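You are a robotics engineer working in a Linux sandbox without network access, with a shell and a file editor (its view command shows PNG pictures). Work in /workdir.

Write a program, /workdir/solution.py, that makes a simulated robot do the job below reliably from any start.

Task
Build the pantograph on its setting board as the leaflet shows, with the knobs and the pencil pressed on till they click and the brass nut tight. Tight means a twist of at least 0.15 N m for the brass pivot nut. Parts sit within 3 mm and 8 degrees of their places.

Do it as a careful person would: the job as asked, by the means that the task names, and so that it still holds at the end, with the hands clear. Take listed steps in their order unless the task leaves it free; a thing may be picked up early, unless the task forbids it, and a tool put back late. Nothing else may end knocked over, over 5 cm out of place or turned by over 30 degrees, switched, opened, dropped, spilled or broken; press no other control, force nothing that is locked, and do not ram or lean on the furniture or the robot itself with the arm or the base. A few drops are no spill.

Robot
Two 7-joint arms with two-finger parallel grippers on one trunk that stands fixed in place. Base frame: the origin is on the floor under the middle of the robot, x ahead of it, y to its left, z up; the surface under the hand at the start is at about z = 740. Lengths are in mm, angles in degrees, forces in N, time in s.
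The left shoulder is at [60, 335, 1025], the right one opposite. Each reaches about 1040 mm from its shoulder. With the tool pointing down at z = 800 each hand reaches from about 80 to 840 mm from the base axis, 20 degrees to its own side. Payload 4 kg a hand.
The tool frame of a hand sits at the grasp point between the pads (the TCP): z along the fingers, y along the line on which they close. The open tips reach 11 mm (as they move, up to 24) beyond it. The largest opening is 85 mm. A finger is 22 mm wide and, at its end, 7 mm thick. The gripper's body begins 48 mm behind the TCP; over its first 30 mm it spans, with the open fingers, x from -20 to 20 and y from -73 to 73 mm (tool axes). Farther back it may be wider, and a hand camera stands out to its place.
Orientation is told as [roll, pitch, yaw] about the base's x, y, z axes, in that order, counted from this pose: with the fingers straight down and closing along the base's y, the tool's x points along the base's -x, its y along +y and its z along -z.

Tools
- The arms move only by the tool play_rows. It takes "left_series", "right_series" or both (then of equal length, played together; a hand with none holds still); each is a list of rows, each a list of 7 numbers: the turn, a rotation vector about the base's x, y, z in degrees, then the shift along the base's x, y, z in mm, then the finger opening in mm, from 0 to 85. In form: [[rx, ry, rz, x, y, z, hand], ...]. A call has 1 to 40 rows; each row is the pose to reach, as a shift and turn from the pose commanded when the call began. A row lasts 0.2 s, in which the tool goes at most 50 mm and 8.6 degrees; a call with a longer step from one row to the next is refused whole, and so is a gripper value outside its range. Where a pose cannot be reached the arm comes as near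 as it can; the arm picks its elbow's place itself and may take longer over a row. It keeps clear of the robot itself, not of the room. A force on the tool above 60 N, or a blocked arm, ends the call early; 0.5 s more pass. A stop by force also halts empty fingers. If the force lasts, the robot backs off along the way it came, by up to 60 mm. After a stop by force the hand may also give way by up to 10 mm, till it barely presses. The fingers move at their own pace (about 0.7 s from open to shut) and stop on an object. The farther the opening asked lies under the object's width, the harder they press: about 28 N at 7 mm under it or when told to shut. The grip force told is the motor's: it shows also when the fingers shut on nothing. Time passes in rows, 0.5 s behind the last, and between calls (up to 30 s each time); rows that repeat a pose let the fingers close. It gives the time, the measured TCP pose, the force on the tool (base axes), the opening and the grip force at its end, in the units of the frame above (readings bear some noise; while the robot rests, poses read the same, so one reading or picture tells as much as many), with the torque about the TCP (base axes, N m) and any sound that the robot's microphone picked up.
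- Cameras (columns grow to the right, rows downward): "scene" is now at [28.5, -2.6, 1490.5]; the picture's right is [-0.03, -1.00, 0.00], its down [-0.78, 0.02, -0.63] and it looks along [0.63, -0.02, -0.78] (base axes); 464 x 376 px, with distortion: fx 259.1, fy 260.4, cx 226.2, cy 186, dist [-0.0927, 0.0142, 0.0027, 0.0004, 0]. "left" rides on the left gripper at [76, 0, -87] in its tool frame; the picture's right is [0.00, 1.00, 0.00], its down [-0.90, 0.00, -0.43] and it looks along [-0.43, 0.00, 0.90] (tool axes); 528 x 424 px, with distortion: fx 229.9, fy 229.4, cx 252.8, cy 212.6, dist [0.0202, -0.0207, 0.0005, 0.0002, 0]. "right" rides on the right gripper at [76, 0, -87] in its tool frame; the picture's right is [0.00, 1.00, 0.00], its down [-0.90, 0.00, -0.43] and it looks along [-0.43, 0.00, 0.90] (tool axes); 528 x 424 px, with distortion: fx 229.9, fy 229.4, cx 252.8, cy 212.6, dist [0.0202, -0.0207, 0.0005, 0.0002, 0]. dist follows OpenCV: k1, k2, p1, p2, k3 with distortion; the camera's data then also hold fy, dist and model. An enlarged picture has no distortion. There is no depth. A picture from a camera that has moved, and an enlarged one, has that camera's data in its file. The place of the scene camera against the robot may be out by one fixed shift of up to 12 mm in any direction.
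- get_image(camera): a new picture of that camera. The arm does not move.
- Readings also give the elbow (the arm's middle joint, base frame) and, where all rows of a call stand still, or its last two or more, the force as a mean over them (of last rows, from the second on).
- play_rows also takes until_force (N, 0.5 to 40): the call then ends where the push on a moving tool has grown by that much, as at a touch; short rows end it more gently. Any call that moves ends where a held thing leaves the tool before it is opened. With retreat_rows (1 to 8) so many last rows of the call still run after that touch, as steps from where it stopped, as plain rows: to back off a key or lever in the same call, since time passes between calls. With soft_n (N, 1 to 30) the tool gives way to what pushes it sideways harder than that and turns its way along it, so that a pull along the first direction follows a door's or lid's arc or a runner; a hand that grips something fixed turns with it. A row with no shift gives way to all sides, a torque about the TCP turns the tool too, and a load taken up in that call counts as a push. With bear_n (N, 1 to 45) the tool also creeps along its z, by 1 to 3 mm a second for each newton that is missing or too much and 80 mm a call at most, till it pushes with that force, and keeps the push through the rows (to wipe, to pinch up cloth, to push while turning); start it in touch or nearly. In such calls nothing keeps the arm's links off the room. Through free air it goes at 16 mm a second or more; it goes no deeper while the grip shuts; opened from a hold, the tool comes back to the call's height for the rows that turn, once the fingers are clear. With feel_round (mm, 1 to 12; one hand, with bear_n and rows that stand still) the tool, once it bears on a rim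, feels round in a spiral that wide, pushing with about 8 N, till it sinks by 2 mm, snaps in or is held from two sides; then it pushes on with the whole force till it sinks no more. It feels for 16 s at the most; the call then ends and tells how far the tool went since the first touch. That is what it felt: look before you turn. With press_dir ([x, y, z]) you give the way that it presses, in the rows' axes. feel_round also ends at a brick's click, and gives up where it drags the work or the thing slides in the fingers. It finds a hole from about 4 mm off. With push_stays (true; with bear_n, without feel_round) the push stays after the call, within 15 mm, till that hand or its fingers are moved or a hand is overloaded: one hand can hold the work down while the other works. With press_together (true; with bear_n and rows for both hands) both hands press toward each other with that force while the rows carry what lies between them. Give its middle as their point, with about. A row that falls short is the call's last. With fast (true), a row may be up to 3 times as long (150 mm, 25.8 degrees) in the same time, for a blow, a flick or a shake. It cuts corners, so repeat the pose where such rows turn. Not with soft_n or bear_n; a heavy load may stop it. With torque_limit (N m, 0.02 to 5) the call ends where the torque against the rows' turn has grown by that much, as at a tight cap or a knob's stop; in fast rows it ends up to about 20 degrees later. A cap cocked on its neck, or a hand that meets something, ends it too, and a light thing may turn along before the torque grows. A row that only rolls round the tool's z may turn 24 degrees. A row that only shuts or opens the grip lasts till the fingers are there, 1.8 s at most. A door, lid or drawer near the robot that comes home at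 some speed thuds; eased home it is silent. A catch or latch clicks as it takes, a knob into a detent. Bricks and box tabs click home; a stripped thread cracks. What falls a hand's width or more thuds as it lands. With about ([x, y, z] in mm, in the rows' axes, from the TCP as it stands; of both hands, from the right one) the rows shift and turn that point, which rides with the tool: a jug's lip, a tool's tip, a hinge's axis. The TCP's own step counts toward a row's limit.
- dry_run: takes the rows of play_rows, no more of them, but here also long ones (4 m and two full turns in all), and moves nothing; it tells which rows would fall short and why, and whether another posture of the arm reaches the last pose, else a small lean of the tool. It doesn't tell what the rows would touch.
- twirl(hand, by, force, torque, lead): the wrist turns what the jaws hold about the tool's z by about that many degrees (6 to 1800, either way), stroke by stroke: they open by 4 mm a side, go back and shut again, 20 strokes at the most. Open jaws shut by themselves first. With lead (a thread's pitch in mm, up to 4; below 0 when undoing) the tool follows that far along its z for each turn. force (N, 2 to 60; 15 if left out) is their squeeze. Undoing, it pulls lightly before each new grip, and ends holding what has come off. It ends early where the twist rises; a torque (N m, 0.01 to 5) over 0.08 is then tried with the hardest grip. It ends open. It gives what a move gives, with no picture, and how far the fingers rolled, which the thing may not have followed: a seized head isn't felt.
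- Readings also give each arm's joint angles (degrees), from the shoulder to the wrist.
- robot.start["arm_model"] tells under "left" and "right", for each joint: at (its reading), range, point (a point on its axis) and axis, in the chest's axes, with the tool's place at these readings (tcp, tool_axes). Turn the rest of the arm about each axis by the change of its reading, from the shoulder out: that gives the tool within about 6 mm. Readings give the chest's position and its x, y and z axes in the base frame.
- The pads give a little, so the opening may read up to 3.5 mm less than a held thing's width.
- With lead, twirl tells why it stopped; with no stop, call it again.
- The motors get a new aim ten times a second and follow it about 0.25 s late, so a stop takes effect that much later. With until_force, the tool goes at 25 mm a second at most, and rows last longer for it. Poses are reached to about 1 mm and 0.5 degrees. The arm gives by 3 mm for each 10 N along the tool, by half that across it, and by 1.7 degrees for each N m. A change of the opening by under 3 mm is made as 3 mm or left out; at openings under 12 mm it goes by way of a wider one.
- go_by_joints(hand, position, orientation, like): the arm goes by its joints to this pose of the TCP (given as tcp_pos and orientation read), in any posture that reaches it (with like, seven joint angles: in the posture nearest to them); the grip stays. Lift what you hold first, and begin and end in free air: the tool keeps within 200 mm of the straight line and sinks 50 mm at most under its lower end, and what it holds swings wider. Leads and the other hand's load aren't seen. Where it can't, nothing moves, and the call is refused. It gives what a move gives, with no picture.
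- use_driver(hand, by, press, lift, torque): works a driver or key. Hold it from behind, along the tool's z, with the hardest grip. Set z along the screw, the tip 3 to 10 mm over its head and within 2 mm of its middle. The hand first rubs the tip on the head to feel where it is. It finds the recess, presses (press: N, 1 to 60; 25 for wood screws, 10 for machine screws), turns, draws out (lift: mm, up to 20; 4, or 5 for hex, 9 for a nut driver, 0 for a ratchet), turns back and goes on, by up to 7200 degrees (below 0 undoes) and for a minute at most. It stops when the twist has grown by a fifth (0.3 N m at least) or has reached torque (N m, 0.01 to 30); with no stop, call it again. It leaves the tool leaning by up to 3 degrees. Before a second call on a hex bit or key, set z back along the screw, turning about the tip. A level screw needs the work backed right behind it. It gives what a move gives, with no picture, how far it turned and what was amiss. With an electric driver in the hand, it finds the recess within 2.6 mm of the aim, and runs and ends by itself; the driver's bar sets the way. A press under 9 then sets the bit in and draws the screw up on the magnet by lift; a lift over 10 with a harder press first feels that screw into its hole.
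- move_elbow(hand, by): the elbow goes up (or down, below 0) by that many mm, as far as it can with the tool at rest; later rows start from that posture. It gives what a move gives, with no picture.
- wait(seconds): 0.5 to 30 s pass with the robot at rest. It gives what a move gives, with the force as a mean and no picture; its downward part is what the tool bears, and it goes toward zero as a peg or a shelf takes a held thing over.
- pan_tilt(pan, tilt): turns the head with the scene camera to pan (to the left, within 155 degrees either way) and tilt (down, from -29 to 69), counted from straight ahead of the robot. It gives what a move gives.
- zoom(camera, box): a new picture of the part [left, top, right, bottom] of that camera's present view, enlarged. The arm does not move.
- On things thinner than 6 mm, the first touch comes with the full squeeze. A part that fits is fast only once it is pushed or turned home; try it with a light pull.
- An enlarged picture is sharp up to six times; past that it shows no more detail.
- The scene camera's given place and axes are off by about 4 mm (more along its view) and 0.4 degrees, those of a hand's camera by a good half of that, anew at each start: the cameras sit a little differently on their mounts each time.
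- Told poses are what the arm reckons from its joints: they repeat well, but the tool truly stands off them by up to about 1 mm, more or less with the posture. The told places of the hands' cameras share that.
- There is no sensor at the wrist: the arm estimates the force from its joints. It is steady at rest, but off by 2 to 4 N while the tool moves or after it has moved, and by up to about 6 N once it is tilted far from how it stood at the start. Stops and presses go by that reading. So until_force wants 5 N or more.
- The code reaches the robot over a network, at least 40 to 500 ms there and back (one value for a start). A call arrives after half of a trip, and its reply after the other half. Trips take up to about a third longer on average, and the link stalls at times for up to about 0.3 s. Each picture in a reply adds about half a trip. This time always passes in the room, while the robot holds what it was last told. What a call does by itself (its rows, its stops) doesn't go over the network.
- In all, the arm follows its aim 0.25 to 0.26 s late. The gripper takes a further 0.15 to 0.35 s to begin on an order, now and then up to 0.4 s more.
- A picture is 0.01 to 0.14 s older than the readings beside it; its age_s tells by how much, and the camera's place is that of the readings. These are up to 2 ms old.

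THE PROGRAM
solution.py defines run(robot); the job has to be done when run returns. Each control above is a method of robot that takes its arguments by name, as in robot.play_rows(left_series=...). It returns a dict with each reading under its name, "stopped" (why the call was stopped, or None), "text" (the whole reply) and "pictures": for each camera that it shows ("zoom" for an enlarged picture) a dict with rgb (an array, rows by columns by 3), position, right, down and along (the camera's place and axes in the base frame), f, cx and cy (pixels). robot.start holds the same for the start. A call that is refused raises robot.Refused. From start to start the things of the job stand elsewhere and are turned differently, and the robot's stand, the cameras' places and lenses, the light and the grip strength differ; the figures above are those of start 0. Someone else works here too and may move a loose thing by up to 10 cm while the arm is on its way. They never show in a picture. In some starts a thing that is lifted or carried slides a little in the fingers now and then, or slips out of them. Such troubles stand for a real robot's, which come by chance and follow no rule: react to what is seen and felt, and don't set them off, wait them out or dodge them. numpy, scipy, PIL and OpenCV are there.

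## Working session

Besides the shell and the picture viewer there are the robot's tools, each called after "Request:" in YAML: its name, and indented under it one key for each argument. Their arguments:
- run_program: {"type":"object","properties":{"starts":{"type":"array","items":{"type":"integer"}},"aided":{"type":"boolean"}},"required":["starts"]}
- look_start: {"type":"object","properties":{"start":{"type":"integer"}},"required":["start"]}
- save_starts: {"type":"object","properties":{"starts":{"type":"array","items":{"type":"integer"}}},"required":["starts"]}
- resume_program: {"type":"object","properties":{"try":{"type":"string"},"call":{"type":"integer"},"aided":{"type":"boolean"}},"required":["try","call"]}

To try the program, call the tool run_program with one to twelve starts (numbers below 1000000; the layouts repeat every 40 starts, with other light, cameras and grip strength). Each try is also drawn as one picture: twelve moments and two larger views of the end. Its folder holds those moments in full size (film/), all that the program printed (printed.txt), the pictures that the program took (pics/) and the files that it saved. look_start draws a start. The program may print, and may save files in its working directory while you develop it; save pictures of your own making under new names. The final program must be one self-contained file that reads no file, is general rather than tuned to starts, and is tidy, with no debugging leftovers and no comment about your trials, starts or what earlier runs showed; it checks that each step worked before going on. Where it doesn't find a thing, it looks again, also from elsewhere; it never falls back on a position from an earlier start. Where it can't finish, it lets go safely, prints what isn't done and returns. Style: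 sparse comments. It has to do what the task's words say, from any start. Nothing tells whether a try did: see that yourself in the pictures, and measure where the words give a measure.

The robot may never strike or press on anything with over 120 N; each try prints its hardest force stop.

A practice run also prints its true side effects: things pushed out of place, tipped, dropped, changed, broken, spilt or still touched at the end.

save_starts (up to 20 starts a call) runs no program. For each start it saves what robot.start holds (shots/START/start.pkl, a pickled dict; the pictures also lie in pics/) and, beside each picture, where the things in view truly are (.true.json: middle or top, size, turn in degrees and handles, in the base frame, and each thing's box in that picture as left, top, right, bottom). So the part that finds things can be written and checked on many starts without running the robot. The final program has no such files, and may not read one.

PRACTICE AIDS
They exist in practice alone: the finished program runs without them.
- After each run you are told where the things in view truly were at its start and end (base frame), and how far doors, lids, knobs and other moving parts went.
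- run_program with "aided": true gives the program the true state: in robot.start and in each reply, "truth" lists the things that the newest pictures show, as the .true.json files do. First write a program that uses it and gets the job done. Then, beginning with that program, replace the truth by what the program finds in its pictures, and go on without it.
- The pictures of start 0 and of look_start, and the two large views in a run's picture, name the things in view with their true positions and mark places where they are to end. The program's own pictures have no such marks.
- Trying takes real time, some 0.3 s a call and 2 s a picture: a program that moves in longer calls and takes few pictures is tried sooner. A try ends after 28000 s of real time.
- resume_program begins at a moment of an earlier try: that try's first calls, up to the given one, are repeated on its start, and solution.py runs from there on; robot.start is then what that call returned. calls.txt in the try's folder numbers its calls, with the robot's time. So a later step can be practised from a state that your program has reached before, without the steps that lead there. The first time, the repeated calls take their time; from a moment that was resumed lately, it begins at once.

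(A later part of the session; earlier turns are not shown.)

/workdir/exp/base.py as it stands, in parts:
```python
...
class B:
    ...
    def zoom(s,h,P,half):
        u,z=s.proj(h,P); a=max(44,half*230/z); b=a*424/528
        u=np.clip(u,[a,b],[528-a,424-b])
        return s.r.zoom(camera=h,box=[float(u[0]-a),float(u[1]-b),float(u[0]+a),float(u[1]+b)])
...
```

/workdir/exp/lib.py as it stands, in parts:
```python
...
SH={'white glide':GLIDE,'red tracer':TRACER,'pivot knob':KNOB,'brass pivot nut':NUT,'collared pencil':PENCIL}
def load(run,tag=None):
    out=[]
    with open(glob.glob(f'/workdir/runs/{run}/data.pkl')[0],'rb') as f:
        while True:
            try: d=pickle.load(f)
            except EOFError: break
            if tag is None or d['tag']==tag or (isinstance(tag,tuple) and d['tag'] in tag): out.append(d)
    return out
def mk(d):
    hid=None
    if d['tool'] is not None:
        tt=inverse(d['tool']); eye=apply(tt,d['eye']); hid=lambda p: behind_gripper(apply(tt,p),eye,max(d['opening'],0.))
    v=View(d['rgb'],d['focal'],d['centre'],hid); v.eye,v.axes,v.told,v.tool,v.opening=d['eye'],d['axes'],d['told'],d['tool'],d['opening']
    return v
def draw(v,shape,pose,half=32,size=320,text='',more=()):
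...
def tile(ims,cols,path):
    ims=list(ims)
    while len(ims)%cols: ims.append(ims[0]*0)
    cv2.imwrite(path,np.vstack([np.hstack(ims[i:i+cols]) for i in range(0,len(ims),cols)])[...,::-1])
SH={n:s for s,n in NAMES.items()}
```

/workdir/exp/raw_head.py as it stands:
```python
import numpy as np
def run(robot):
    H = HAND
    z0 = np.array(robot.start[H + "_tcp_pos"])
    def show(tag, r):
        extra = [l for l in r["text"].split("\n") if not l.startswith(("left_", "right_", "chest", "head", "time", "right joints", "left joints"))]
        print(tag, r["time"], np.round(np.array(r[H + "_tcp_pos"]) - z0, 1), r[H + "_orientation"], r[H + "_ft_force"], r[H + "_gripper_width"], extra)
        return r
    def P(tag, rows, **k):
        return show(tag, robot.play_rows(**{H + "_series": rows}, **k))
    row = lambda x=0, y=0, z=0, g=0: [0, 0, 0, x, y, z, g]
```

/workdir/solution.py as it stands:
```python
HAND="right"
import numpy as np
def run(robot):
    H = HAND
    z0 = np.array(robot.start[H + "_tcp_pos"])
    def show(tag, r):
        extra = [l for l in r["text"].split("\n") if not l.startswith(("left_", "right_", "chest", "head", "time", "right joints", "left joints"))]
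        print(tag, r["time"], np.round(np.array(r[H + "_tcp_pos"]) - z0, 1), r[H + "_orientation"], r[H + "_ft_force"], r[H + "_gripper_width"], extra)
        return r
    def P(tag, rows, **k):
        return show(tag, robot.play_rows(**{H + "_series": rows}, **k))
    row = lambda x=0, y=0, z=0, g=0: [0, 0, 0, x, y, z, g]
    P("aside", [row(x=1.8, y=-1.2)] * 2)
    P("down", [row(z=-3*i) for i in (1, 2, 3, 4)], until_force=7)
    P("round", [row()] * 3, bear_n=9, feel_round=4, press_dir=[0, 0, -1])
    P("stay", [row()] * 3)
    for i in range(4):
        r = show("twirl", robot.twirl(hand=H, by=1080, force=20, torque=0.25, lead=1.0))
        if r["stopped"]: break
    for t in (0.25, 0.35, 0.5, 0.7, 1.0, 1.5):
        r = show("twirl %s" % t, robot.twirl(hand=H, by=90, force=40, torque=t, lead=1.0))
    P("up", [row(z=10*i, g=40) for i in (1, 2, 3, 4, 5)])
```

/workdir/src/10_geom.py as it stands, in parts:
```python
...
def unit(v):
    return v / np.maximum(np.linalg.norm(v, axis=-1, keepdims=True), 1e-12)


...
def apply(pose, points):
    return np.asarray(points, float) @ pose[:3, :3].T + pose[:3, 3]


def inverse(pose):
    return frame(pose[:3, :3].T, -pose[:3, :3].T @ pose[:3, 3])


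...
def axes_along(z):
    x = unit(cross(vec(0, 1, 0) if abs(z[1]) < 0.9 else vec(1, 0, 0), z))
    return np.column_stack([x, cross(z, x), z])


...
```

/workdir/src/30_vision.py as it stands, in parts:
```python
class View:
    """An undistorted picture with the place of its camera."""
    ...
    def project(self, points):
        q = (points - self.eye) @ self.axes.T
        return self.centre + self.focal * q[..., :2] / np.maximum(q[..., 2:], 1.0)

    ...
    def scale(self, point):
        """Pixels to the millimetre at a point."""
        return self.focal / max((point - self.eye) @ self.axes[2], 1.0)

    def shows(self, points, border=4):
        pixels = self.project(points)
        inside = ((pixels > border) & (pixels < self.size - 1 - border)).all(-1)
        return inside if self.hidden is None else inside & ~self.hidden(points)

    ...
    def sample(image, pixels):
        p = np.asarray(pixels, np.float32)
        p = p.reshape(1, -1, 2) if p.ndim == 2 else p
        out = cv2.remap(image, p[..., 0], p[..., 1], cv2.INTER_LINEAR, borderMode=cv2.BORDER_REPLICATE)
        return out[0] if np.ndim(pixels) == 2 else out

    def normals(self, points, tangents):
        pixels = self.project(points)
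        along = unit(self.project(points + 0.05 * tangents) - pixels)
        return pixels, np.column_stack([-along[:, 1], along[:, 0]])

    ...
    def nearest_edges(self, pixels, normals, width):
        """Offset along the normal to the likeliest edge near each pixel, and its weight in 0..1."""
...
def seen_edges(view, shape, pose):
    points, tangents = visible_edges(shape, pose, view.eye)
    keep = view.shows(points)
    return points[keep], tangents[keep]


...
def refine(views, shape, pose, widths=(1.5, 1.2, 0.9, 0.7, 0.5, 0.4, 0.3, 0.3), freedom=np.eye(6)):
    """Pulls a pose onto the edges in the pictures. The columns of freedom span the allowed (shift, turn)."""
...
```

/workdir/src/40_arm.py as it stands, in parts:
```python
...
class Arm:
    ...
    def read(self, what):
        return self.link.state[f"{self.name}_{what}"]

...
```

View /workdir/view/a.png

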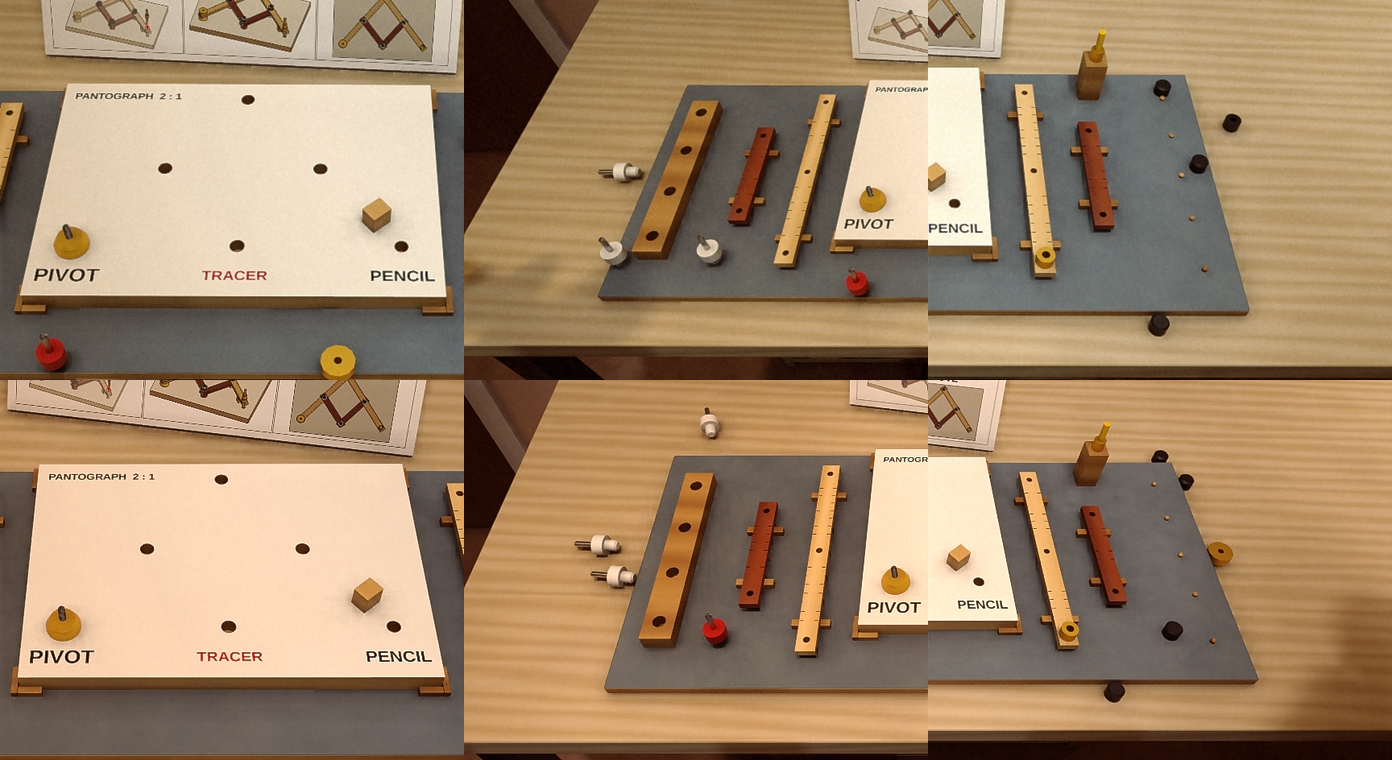

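View /workdir/view/b.png

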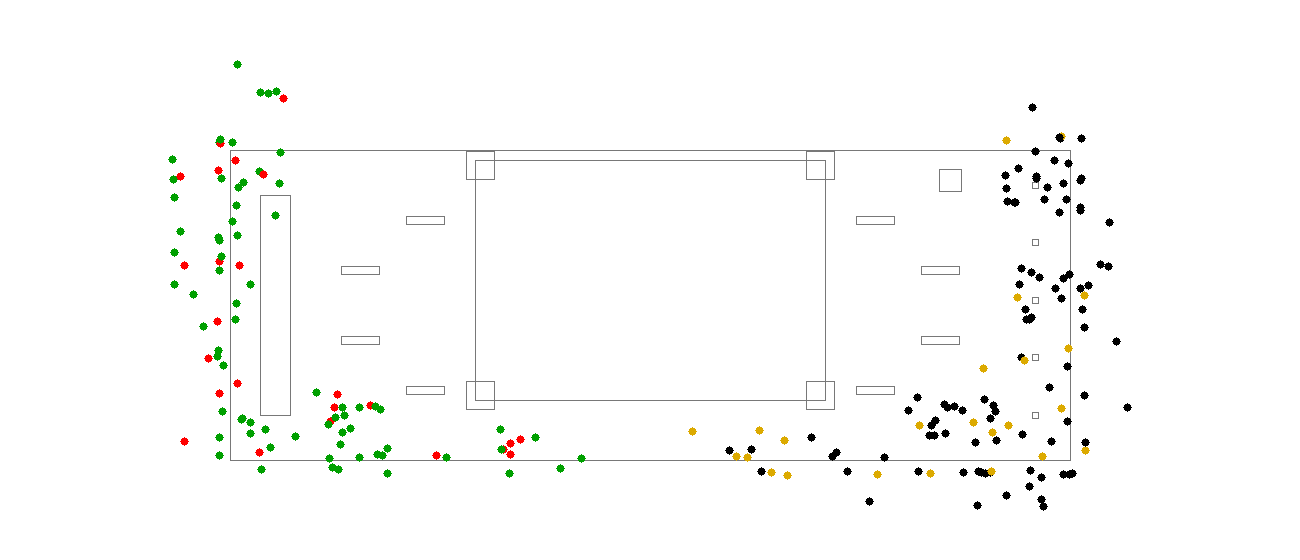

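```bash
cd /workdir; python3 - <<'EOF'
exec(open('/workdir/exp/lib.py').read())
import json
np.set_printoptions(precision=2,suppress=True,linewidth=200)
rows=collections.defaultdict(list)
for s in range(24):
    st=pickle.load(open(f'shots/{s}/start.pkl','rb')); p=st['pictures']['scene']
    t=json.load(open(glob.glob(f'shots/{s}/pics/*scene.true.json')[0])); t=t if isinstance(t,list) else t.get('things',t)
    R=np.array([p['right'],p['down'],p['along']]); K=np.array([[p['f'],0,p['cx']],[0,p.get('fy',p['f']),p['cy']],[0,0,1]])
    def px(P): return cv2.projectPoints((np.array(P,float)-p['position'])@R.T,np.zeros(3),np.zeros(3),K,np.array(p['dist'],float))[0].reshape(-1,2)
    def col(P): return np.median(View.sample(p['rgb'],px(P)).astype(float),0)
    b=np.array([x for x in t if x['name']=='setting board'][0]['centre'],float); b[2]=772
    w=col([b+(x,y,0) for x in (-30,50,60) for y in (-30,0,30,110,-110)])
    print(s,'white',w,'tray',col([b+(-150,y,-20) for y in (-200,-50,0,50,200)])/w,'table',col([b+(x,y,-32) for x in (-200,-100,0,100) for y in (-500,500,450,-450)])/w,'short',col([b+(x,290*k,-4) for x in (-50,-25,0) for k in (1,-1)])/w)
for r in ('007_start3','007_start4'):
    for d in load(r,'scene'):
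        V=[mk(v) for v in d['views']]
        b=d['board'][:3,3]
        for P in ([b+(50,120,0)],[b+(50,160,0)],[b+(50,-140,0)],[b+(-160,150,-20)],[b+(-160,-150,-20)]):
            print([View.sample(v.smooth,v.project(np.array(P)))[0].round() if v.shows(np.array(P))[0] else None for v in V])
        w=View.sample(V[0].smooth,V[0].project(np.array([b+(50,0,0)])))[0]
        for t in d['truth']:
            if t['name'] in ('white glide','red tracer','pivot knob','brass pivot nut','collared pencil'):
                P=np.array([t['centre']],float)+(0,0,13*(t['name'][0]=='c'))
                for v in V:
                    if v.shows(P)[0]:
                        c=v.project(P)[0].round().astype(int); patch=v.rgb[c[1]-5:c[1]+6,c[0]-5:c[0]+6].reshape(-1,3); print(t['name'],np.median(patch,0)/w); break
EOF
```

```text
0 white [254. 253. 223.] tray [0.48 0.49 0.51] table [0.82 0.68 0.52] short [0.5  0.29 0.19]
1 white [255. 255. 255.] tray [0.59 0.58 0.57] table [1.   0.84 0.61] short [0.61 0.25 0.12]
2 white [255. 254. 254.] tray [0.54 0.52 0.47] table [0.96 0.78 0.54] short [0.54 0.2  0.08]
3 white [252. 254. 246.] tray [0.49 0.51 0.52] table [0.79 0.65 0.48] short [0.53 0.25 0.14]
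4 white [255. 255. 236.] tray [0.51 0.47 0.47] table [0.8  0.64 0.48] short [0.44 0.16 0.08]
5 white [234. 237. 228.] tray [0.5  0.5  0.49] table [0.82 0.67 0.5 ] short [0.53 0.22 0.11]
6 white [243. 241. 216.] tray [0.51 0.52 0.56] table [0.92 0.74 0.58] short [0.52 0.22 0.11]
7 white [255. 255. 255.] tray [0.53 0.53 0.54] table [0.94 0.78 0.6 ] short [0.49 0.41 0.38]
8 white [244. 242. 230.] tray [0.45 0.43 0.4 ] table [0.84 0.68 0.49] short [0.58 0.35 0.23]
9 white [254. 254. 237.] tray [0.37 0.33 0.33] table [0.83 0.66 0.49] short [0.6  0.26 0.15]
10 white [255. 255. 253.] tray [0.59 0.59 0.58] table [0.85 0.7  0.53] short [0.54 0.22 0.12]
11 white [255. 254. 254.] tray [0.51 0.5  0.46] table [0.9  0.73 0.53] short [0.34 0.16 0.08]
12 white [249. 250. 222.] tray [0.45 0.46 0.5 ] table [0.76 0.62 0.47] short [0.42 0.18 0.1 ]
13 white [246. 230. 204.] tray [0.47 0.47 0.54] table [0.8  0.68 0.56] short [0.47 0.2  0.11]
14 white [237. 215. 189.] tray [0.42 0.42 0.45] table [0.68 0.57 0.43] short [0.47 0.19 0.1 ]
15 white [254. 237. 211.] tray [0.53 0.54 0.59] table [0.81 0.69 0.57] short [0.42 0.23 0.15]
16 white [249. 232. 202.] tray [0.42 0.43 0.46] table [0.8  0.68 0.54] short [0.44 0.25 0.19]
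17 white [255. 255. 245.] tray [0.51 0.49 0.47] table [0.87 0.74 0.54] short [0.43 0.25 0.16]
18 white [255. 246. 229.] tray [0.59 0.56 0.56] table [0.92 0.71 0.56] short [0.56 0.23 0.12]
19 white [216. 230. 209.] tray [0.44 0.43 0.44] table [0.8  0.65 0.5 ] short [0.49 0.19 0.08]
20 white [255. 250. 248.] tray [0.53 0.52 0.47] table [0.85 0.7  0.49] short [0.41 0.15 0.07]
21 white [255. 255. 254.] tray [0.45 0.44 0.43] table [0.9  0.73 0.54] short [0.6  0.27 0.14]
22 white [248. 253. 255.] tray [0.54 0.53 0.5 ] table [0.92 0.75 0.55] short [0.59 0.24 0.13]
23 white [255. 254. 228.] tray [0.54 0.49 0.51] table [0.94 0.74 0.57] short [0.4  0.19 0.1 ]
[array([230., 210., 182.], dtype=float32), array([250., 229., 199.], dtype=float32), None]
[array([226., 204., 175.], dtype=float32), array([244., 221., 191.], dtype=float32), None]
[array([240., 225., 202.], dtype=float32), None, array([253., 246., 221.], dtype=float32)]
[array([112.,  18.,   8.], dtype=float32), array([126.,  22.,  12.], dtype=float32), None]
[array([105., 110., 108.], dtype=float32), None, array([118., 123., 122.], dtype=float32)]
white glide [0.81 0.8  0.78]
white glide [0.86 0.84 0.83]
red tracer [0.51 0.1  0.06]
white glide [0.92 0.92 0.89]
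pivot knob [0.2  0.15 0.14]
pivot knob [0.14 0.09 0.09]
pivot knob [0.15 0.1  0.09]
pivot knob [0.14 0.08 0.06]
brass pivot nut [0.85 0.7  0.19]
collared pencil [0.62 0.42 0.06]
[array([249., 212., 178.], dtype=float32), array([254., 231., 195.], dtype=float32), None]
[array([246., 206., 173.], dtype=float32), array([254., 227., 191.], dtype=float32), None]
[array([248., 215., 185.], dtype=float32), None, array([254., 235., 204.], dtype=float32)]
[array([102.,  90.,  80.], dtype=float32), array([115., 104.,  93.], dtype=float32), None]
[array([109., 101.,  94.], dtype=float32), None, array([122., 115., 109.], dtype=float32)]
white glide [0.99 0.98 0.98]
white glide [0.9  0.89 0.88]
red tracer [0.69 0.12 0.08]
white glide [0.99 0.99 0.97]
pivot knob [0.13 0.07 0.06]
pivot knob [0.17 0.12 0.11]
pivot knob [0.15 0.1  0.1 ]
pivot knob [0.14 0.08 0.08]
brass pivot nut [0.62 0.44 0.08]
collared pencil [0.58 0.37 0.05]
```

```bash
cd /workdir; (echo 'HAND="right"'; cat exp/raw_head.py; cat <<'EOF'
    P("open", [row(g=27)])
    P("up", [row(z=14*i, g=27) for i in (1, 2, 3, 4)])
    P("close", [row(g=0)])
    P("touch", [row(z=-3*i) for i in range(1, 14)], until_force=6)
    for f in (8, 12, 16, 20, 25, 30):
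        P("bear%d" % f, [row()] * 8, bear_n=f, press_dir=[0, 0, -1])
        if f in (12, 30): robot.zoom(camera="scene", box=[190, 150, 300, 240])
    P("up", [row(z=10*i) for i in (1, 2, 3, 4, 5)])
    P("touch", [row(z=-3*i) for i in range(1, 18)], until_force=6)
    P("bear8", [row()] * 8, bear_n=8, press_dir=[0, 0, -1])
    P("up", [row(z=10*i) for i in (1, 2, 3, 4, 5)])
EOF
) > solution.py
```

```text
(no output)
```

Request:
resume_program:
  try: "012_start0"
  call: 322

```text
start 0: the program ran to its end; ended at 744 s after 16 calls; force stops 0; side effects: none; picture: runs/016_start0/film.png
truly, at the start (base frame, mm): white glide middle [704.0, 358.0, 776.0], turned -150.0 degrees; white glide middle [773.0, 310.0, 776.0], turned -28.0 degrees; red tracer middle [532.0, 371.0, 764.0], turned 73.0 degrees; white glide middle [488.0, 371.0, 764.0], turned -18.0 degrees; plain long bar middle [620.0, 165.0, 764.0], turned -180.0 degrees; short bar middle [620.0, 230.0, 764.0], turned -180.0 degrees; pencil bar middle [620.0, -285.0, 770.0], turned -180.0 degrees; short bar middle [620.0, -350.0, 764.0], turned -180.0 degrees; pivot knob middle [453.0, -373.0, 747.0], turned 131.0 degrees; pivot knob middle [538.0, -459.0, 759.0], turned -115.0 degrees; pivot knob middle [521.0, -354.0, 759.0], turned 135.0 degrees; brass pivot nut middle [495.0, -169.0, 759.0], turned 80.0 degrees; collared pencil middle [745.0, -360.0, 801.0], turned -90.0 degrees; pantograph parts board middle [620.0, -60.0, 774.0], turned -90.0 degrees; setting board middle [645.0, -60.0, 776.0], turned -90.0 degrees
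truly, at the end (base frame, mm): white glide middle [661.0, -129.0, 783.0], turned 169.0 degrees; white glide middle [746.0, -58.0, 783.0], turned -29.0 degrees; red tracer middle [576.0, -59.0, 783.0], turned 28.0 degrees; white glide middle [661.0, 11.0, 783.0], turned -47.0 degrees; plain long bar middle [661.0, 11.0, 788.0], turned 141.0 degrees; short bar middle [619.0, -23.0, 796.0], turned 39.0 degrees; pencil bar middle [661.0, -128.0, 802.0], turned -140.0 degrees; short bar middle [619.0, -94.0, 788.0], turned 141.0 degrees; pivot knob middle [576.0, -59.0, 807.0], turned 161.0 degrees; pivot knob middle [661.0, -129.0, 807.0], turned -83.0 degrees; pivot knob middle [746.0, -58.0, 807.0], turned 93.0 degrees; pivot knob middle [661.0, 11.0, 807.0], turned -179.0 degrees; brass pivot nut middle [576.0, 81.0, 799.0], turned 67.0 degrees; collared pencil middle [577.0, -198.0, 806.0], turned -74.0 degrees; setting board middle [646.0, -59.0, 776.0], turned -90.0 degrees; pantograph parts board middle [620.0, -60.0, 774.0], turned -90.0 degrees
open 714.4 [ 0.   0.  -0.1] [0.2, 1.5, -151.7] [1.2, -0.2, 0.4] 26.8 []
up 716.0 [-0.2 -0.5 55.5] [0.2, 1.6, -151.7] [-0.1, -1.5, -0.1] 26.8 []
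close 717.3 [-0.2 -0.4 55.8] [0.2, 1.6, -151.7] [0.0, -1.5, 0.3] 0.0 []
touch 719.7 [ 0.4  0.1 37. ] [0.2, 1.5, -151.7] [-1.3, -0.9, 1.4] 0.0 ["stopped in row 8 (right hand): the force on the tool changed by as much as was asked; the commanded pose now lies on the row's line, as far along as the tool got"]
bear8 722.0 [ 0.9  0.4 36.7] [0.3, 1.9, -151.7] [-2.5, -1.3, 7.9] 0.0 []
bear12 724.4 [ 1.4  0.3 36.7] [0.3, 2.0, -151.7] [-2.6, -0.9, 12.4] 0.0 []
bear16 727.2 [ 1.4  0.3 35.5] [0.2, 1.9, -151.6] [-3.9, -1.4, 16.5] 0.0 ['heard: snap']
bear20 729.5 [ 1.5  0.3 35.5] [0.3, 2.1, -151.7] [-3.5, -1.4, 20.7] 0.0 []
bear25 731.9 [ 1.9  0.3 35.5] [0.4, 2.2, -151.7] [-5.0, -2.2, 25.5] 0.0 []
bear30 734.2 [ 2.2  0.3 35.5] [0.4, 2.3, -151.7] [-4.5, -2.1, 28.2] 0.0 []
up 736.3 [-0.2 -0.2 67.1] [0.2, 1.6, -151.7] [-1.0, -0.8, -0.9] 0.0 []
touch 739.6 [-0.1  0.  35.7] [0.2, 1.5, -151.7] [0.4, -0.5, 1.9] 0.0 ["stopped in row 13 (right hand): the force on the tool changed by as much as was asked; the commanded pose now lies on the row's line, as far along as the tool got"]
bear8 742.0 [ 0.3 -0.2 35.5] [0.3, 1.7, -151.7] [-1.3, -1.2, 8.0] 0.0 []
up 743.7 [-0.2 -0.4 81.2] [0.2, 1.6, -151.7] [-1.0, -0.9, -0.6] 0.0 []
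```

```bash
cd /workdir; python3 - <<'EOF'
exec(open('/workdir/exp/lib.py').read())
ims=[]
for r in ('012_start0','012_start2'):
    for d in load(r,('hand','hover','after')):
        if d['shape']=='collared pencil':
            v=mk(d['views'][0])
            ims.append(draw(v,PENCIL,d['guess'],55,520,d['tag'],more=[(PENCIL,d['pose'])] if d['tag']=='hand' else []))
tile(ims,3,'view/a.png')
EOF
```

```text
(no output)
```

View /workdir/view/a.png

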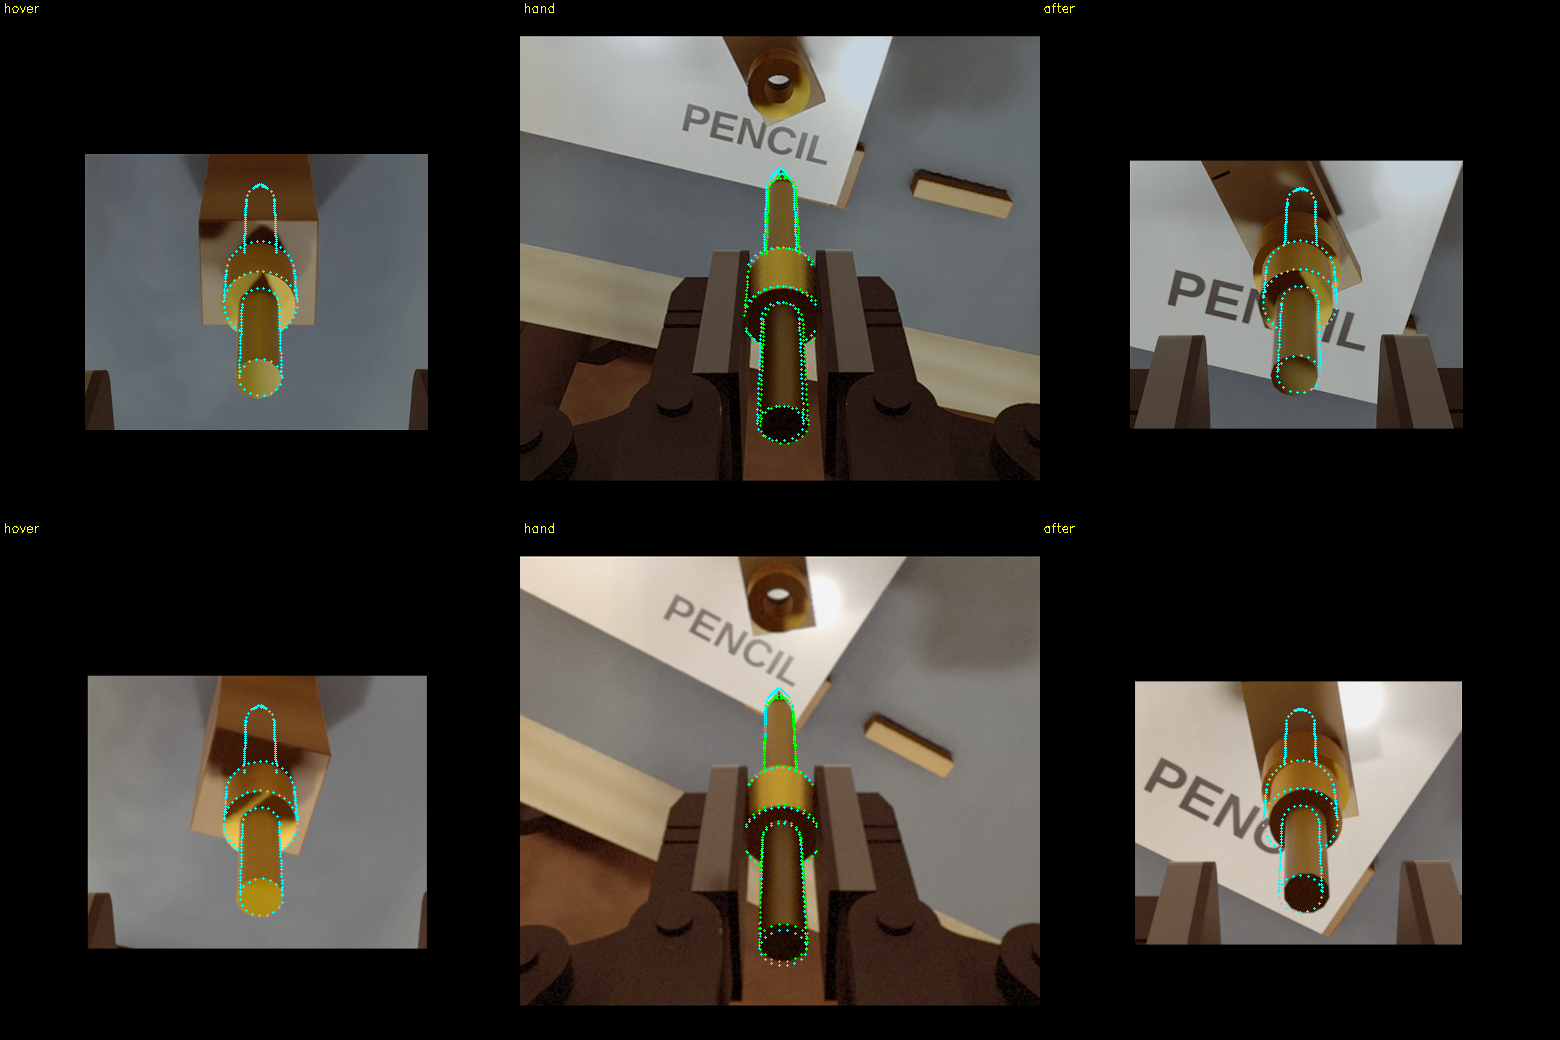

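```bash
cd /workdir; cat > exp/radii.py <<'EOF'
exec(open('/workdir/exp/lib.py').read())
np.set_printoptions(precision=2,suppress=True,linewidth=200)
# mean radial offset of the flanks at each height, with the pose known from the pick
for name,bands in (('collared pencil',((12,50),(54,66),(69,92))),('white glide',((3,12),(14,24),(27,45))),('pivot knob',((1,11),)),('brass pivot nut',((5,13),))):
  sh=SH[name]; out=[]
  for r in ('012_start0','012_start1','012_start2','011_start0'):
    for d in load(r,('hand','hover')):
        if d['shape']!=name: continue
        v=mk(d['views'][0]); ray=unit(d['guess'][:3,3]-v.eye); A=axes_along(ray)
        fr=np.zeros((6,4)); fr[:3,:2]=A[:,:2]; fr[3:,2:]=A[:,:2]
        pose=refine([v],sh,d['guess'],freedom=fr)
        if np.linalg.norm((pose-d['guess'])[:3,3])>1.5: continue
        P,T=seen_edges(v,sh,pose); L=apply(inverse(pose),P); fl=np.abs(T@pose[:3,2])>0.9
        px,n=v.normals(P,T); off,w=v.nearest_edges(px,n,0.4*v.scale(pose[:3,3]))
        c=v.project(apply(pose,L*(0,0,1))); sg=np.sign(((px-c)*n).sum(1)); sc=np.array([v.scale(p) for p in P])
        row=[]
        for a,b in bands:
            m=fl&(L[:,2]+sh.half>a)&(L[:,2]+sh.half<b)&(w>0.3)
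            row.append(np.mean([np.median((off*sg/sc)[m&(sg*n[:,0]*k>0)]) if (m&(sg*n[:,0]*k>0)).sum()>2 else np.nan for k in (1,-1)]))
        out.append(row)
  out=np.array(out); print(name,len(out),np.nanmedian(out,0),np.nanstd(out,0),(~np.isnan(out)).sum(0))
EOF
python3 exp/radii.py 2>&1 | grep -v Warn
```

```text
collared pencil 4 [-0.   -0.05  0.16] [0.   0.03 0.06] [2 2 4]
white glide 34 [-0.15 -0.07 -0.05] [0.07 0.11 0.08] [ 9 22 26]
pivot knob 31 [-0.06] [0.07] [16]
brass pivot nut 32 [-0.05] [0.13] [10]
```

```bash
cd /workdir; cat tools/sub.py; python3 - <<'EOF'
exec(open('/workdir/exp/lib.py').read())
import json
ims=[]
d=load('007_start4','scene')[0]; v=mk(d['views'][0]); b=d['board']
xs=np.arange(130,-131,-0.5); ys=np.arange(185,-186,-0.5)
G=np.stack([*np.meshgrid(xs,ys,indexing='ij'),np.zeros((len(xs),len(ys)))],-1)
im=View.sample(v.rgb,v.project(apply(b,G))).copy()
for x in range(-120,121,20): cv2.line(im,(0,int((130-x)*2)),(8,int((130-x)*2)),(255,0,0)); cv2.putText(im,str(x),(10,int((130-x)*2)+4),0,0.35,(255,0,0))
for y in range(-180,181,20): cv2.line(im,(int((185-y)*2),0),(int((185-y)*2),520),(0,200,255)); cv2.putText(im,str(y),(int((185-y)*2)-10,12),0,0.35,(255,0,0))
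# table extents from a start picture
out=[]
for s in (0,8,13):
    p=pickle.load(open(f'shots/{s}/start.pkl','rb'))['pictures']['scene']
    R=np.array([p['right'],p['down'],p['along']]); K=np.array([[p['f'],0,p['cx']],[0,p.get('fy',p['f']),p['cy']],[0,0,1]])
    xs=np.arange(1200,299,-5.); ys=np.arange(900,-901,-5.)
    G=np.stack([*np.meshgrid(xs,ys,indexing='ij'),np.full((len(xs),len(ys)),740.)],-1).reshape(-1,3)
    px=cv2.projectPoints((G-p['position'])@R.T,np.zeros(3),np.zeros(3),K,np.array(p['dist'],float))[0].reshape(len(xs),len(ys),2)
    t=View.sample(p['rgb'],px).copy()
    for y in (-700,700): cv2.line(t,(int((900-y)/5),0),(int((900-y)/5),180),(255,0,0))
    for x in (370,1000): cv2.line(t,(0,int((1200-x)/5)),(360,int((1200-x)/5)),(255,0,0))
    out.append(t)
o=np.vstack(out); o=cv2.resize(o,(346,im.shape[0]))
cv2.imwrite('view/a.png',np.hstack([im,o])[...,::-1])
EOF
```

```text
def sub(f,a,b):
    f='/workdir/src/'+f if '/' not in f else f
    s=open(f).read(); assert s.count(a)==1,(f,s.count(a),a); open(f,'w').write(s.replace(a,b))
def cut(f,a,b,new):
    f='/workdir/src/'+f if '/' not in f else f
    s=open(f).read(); i=s.index(a); j=s.index(b,i) if b else len(s); open(f,'w').write(s[:i]+new+s[j:])
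```

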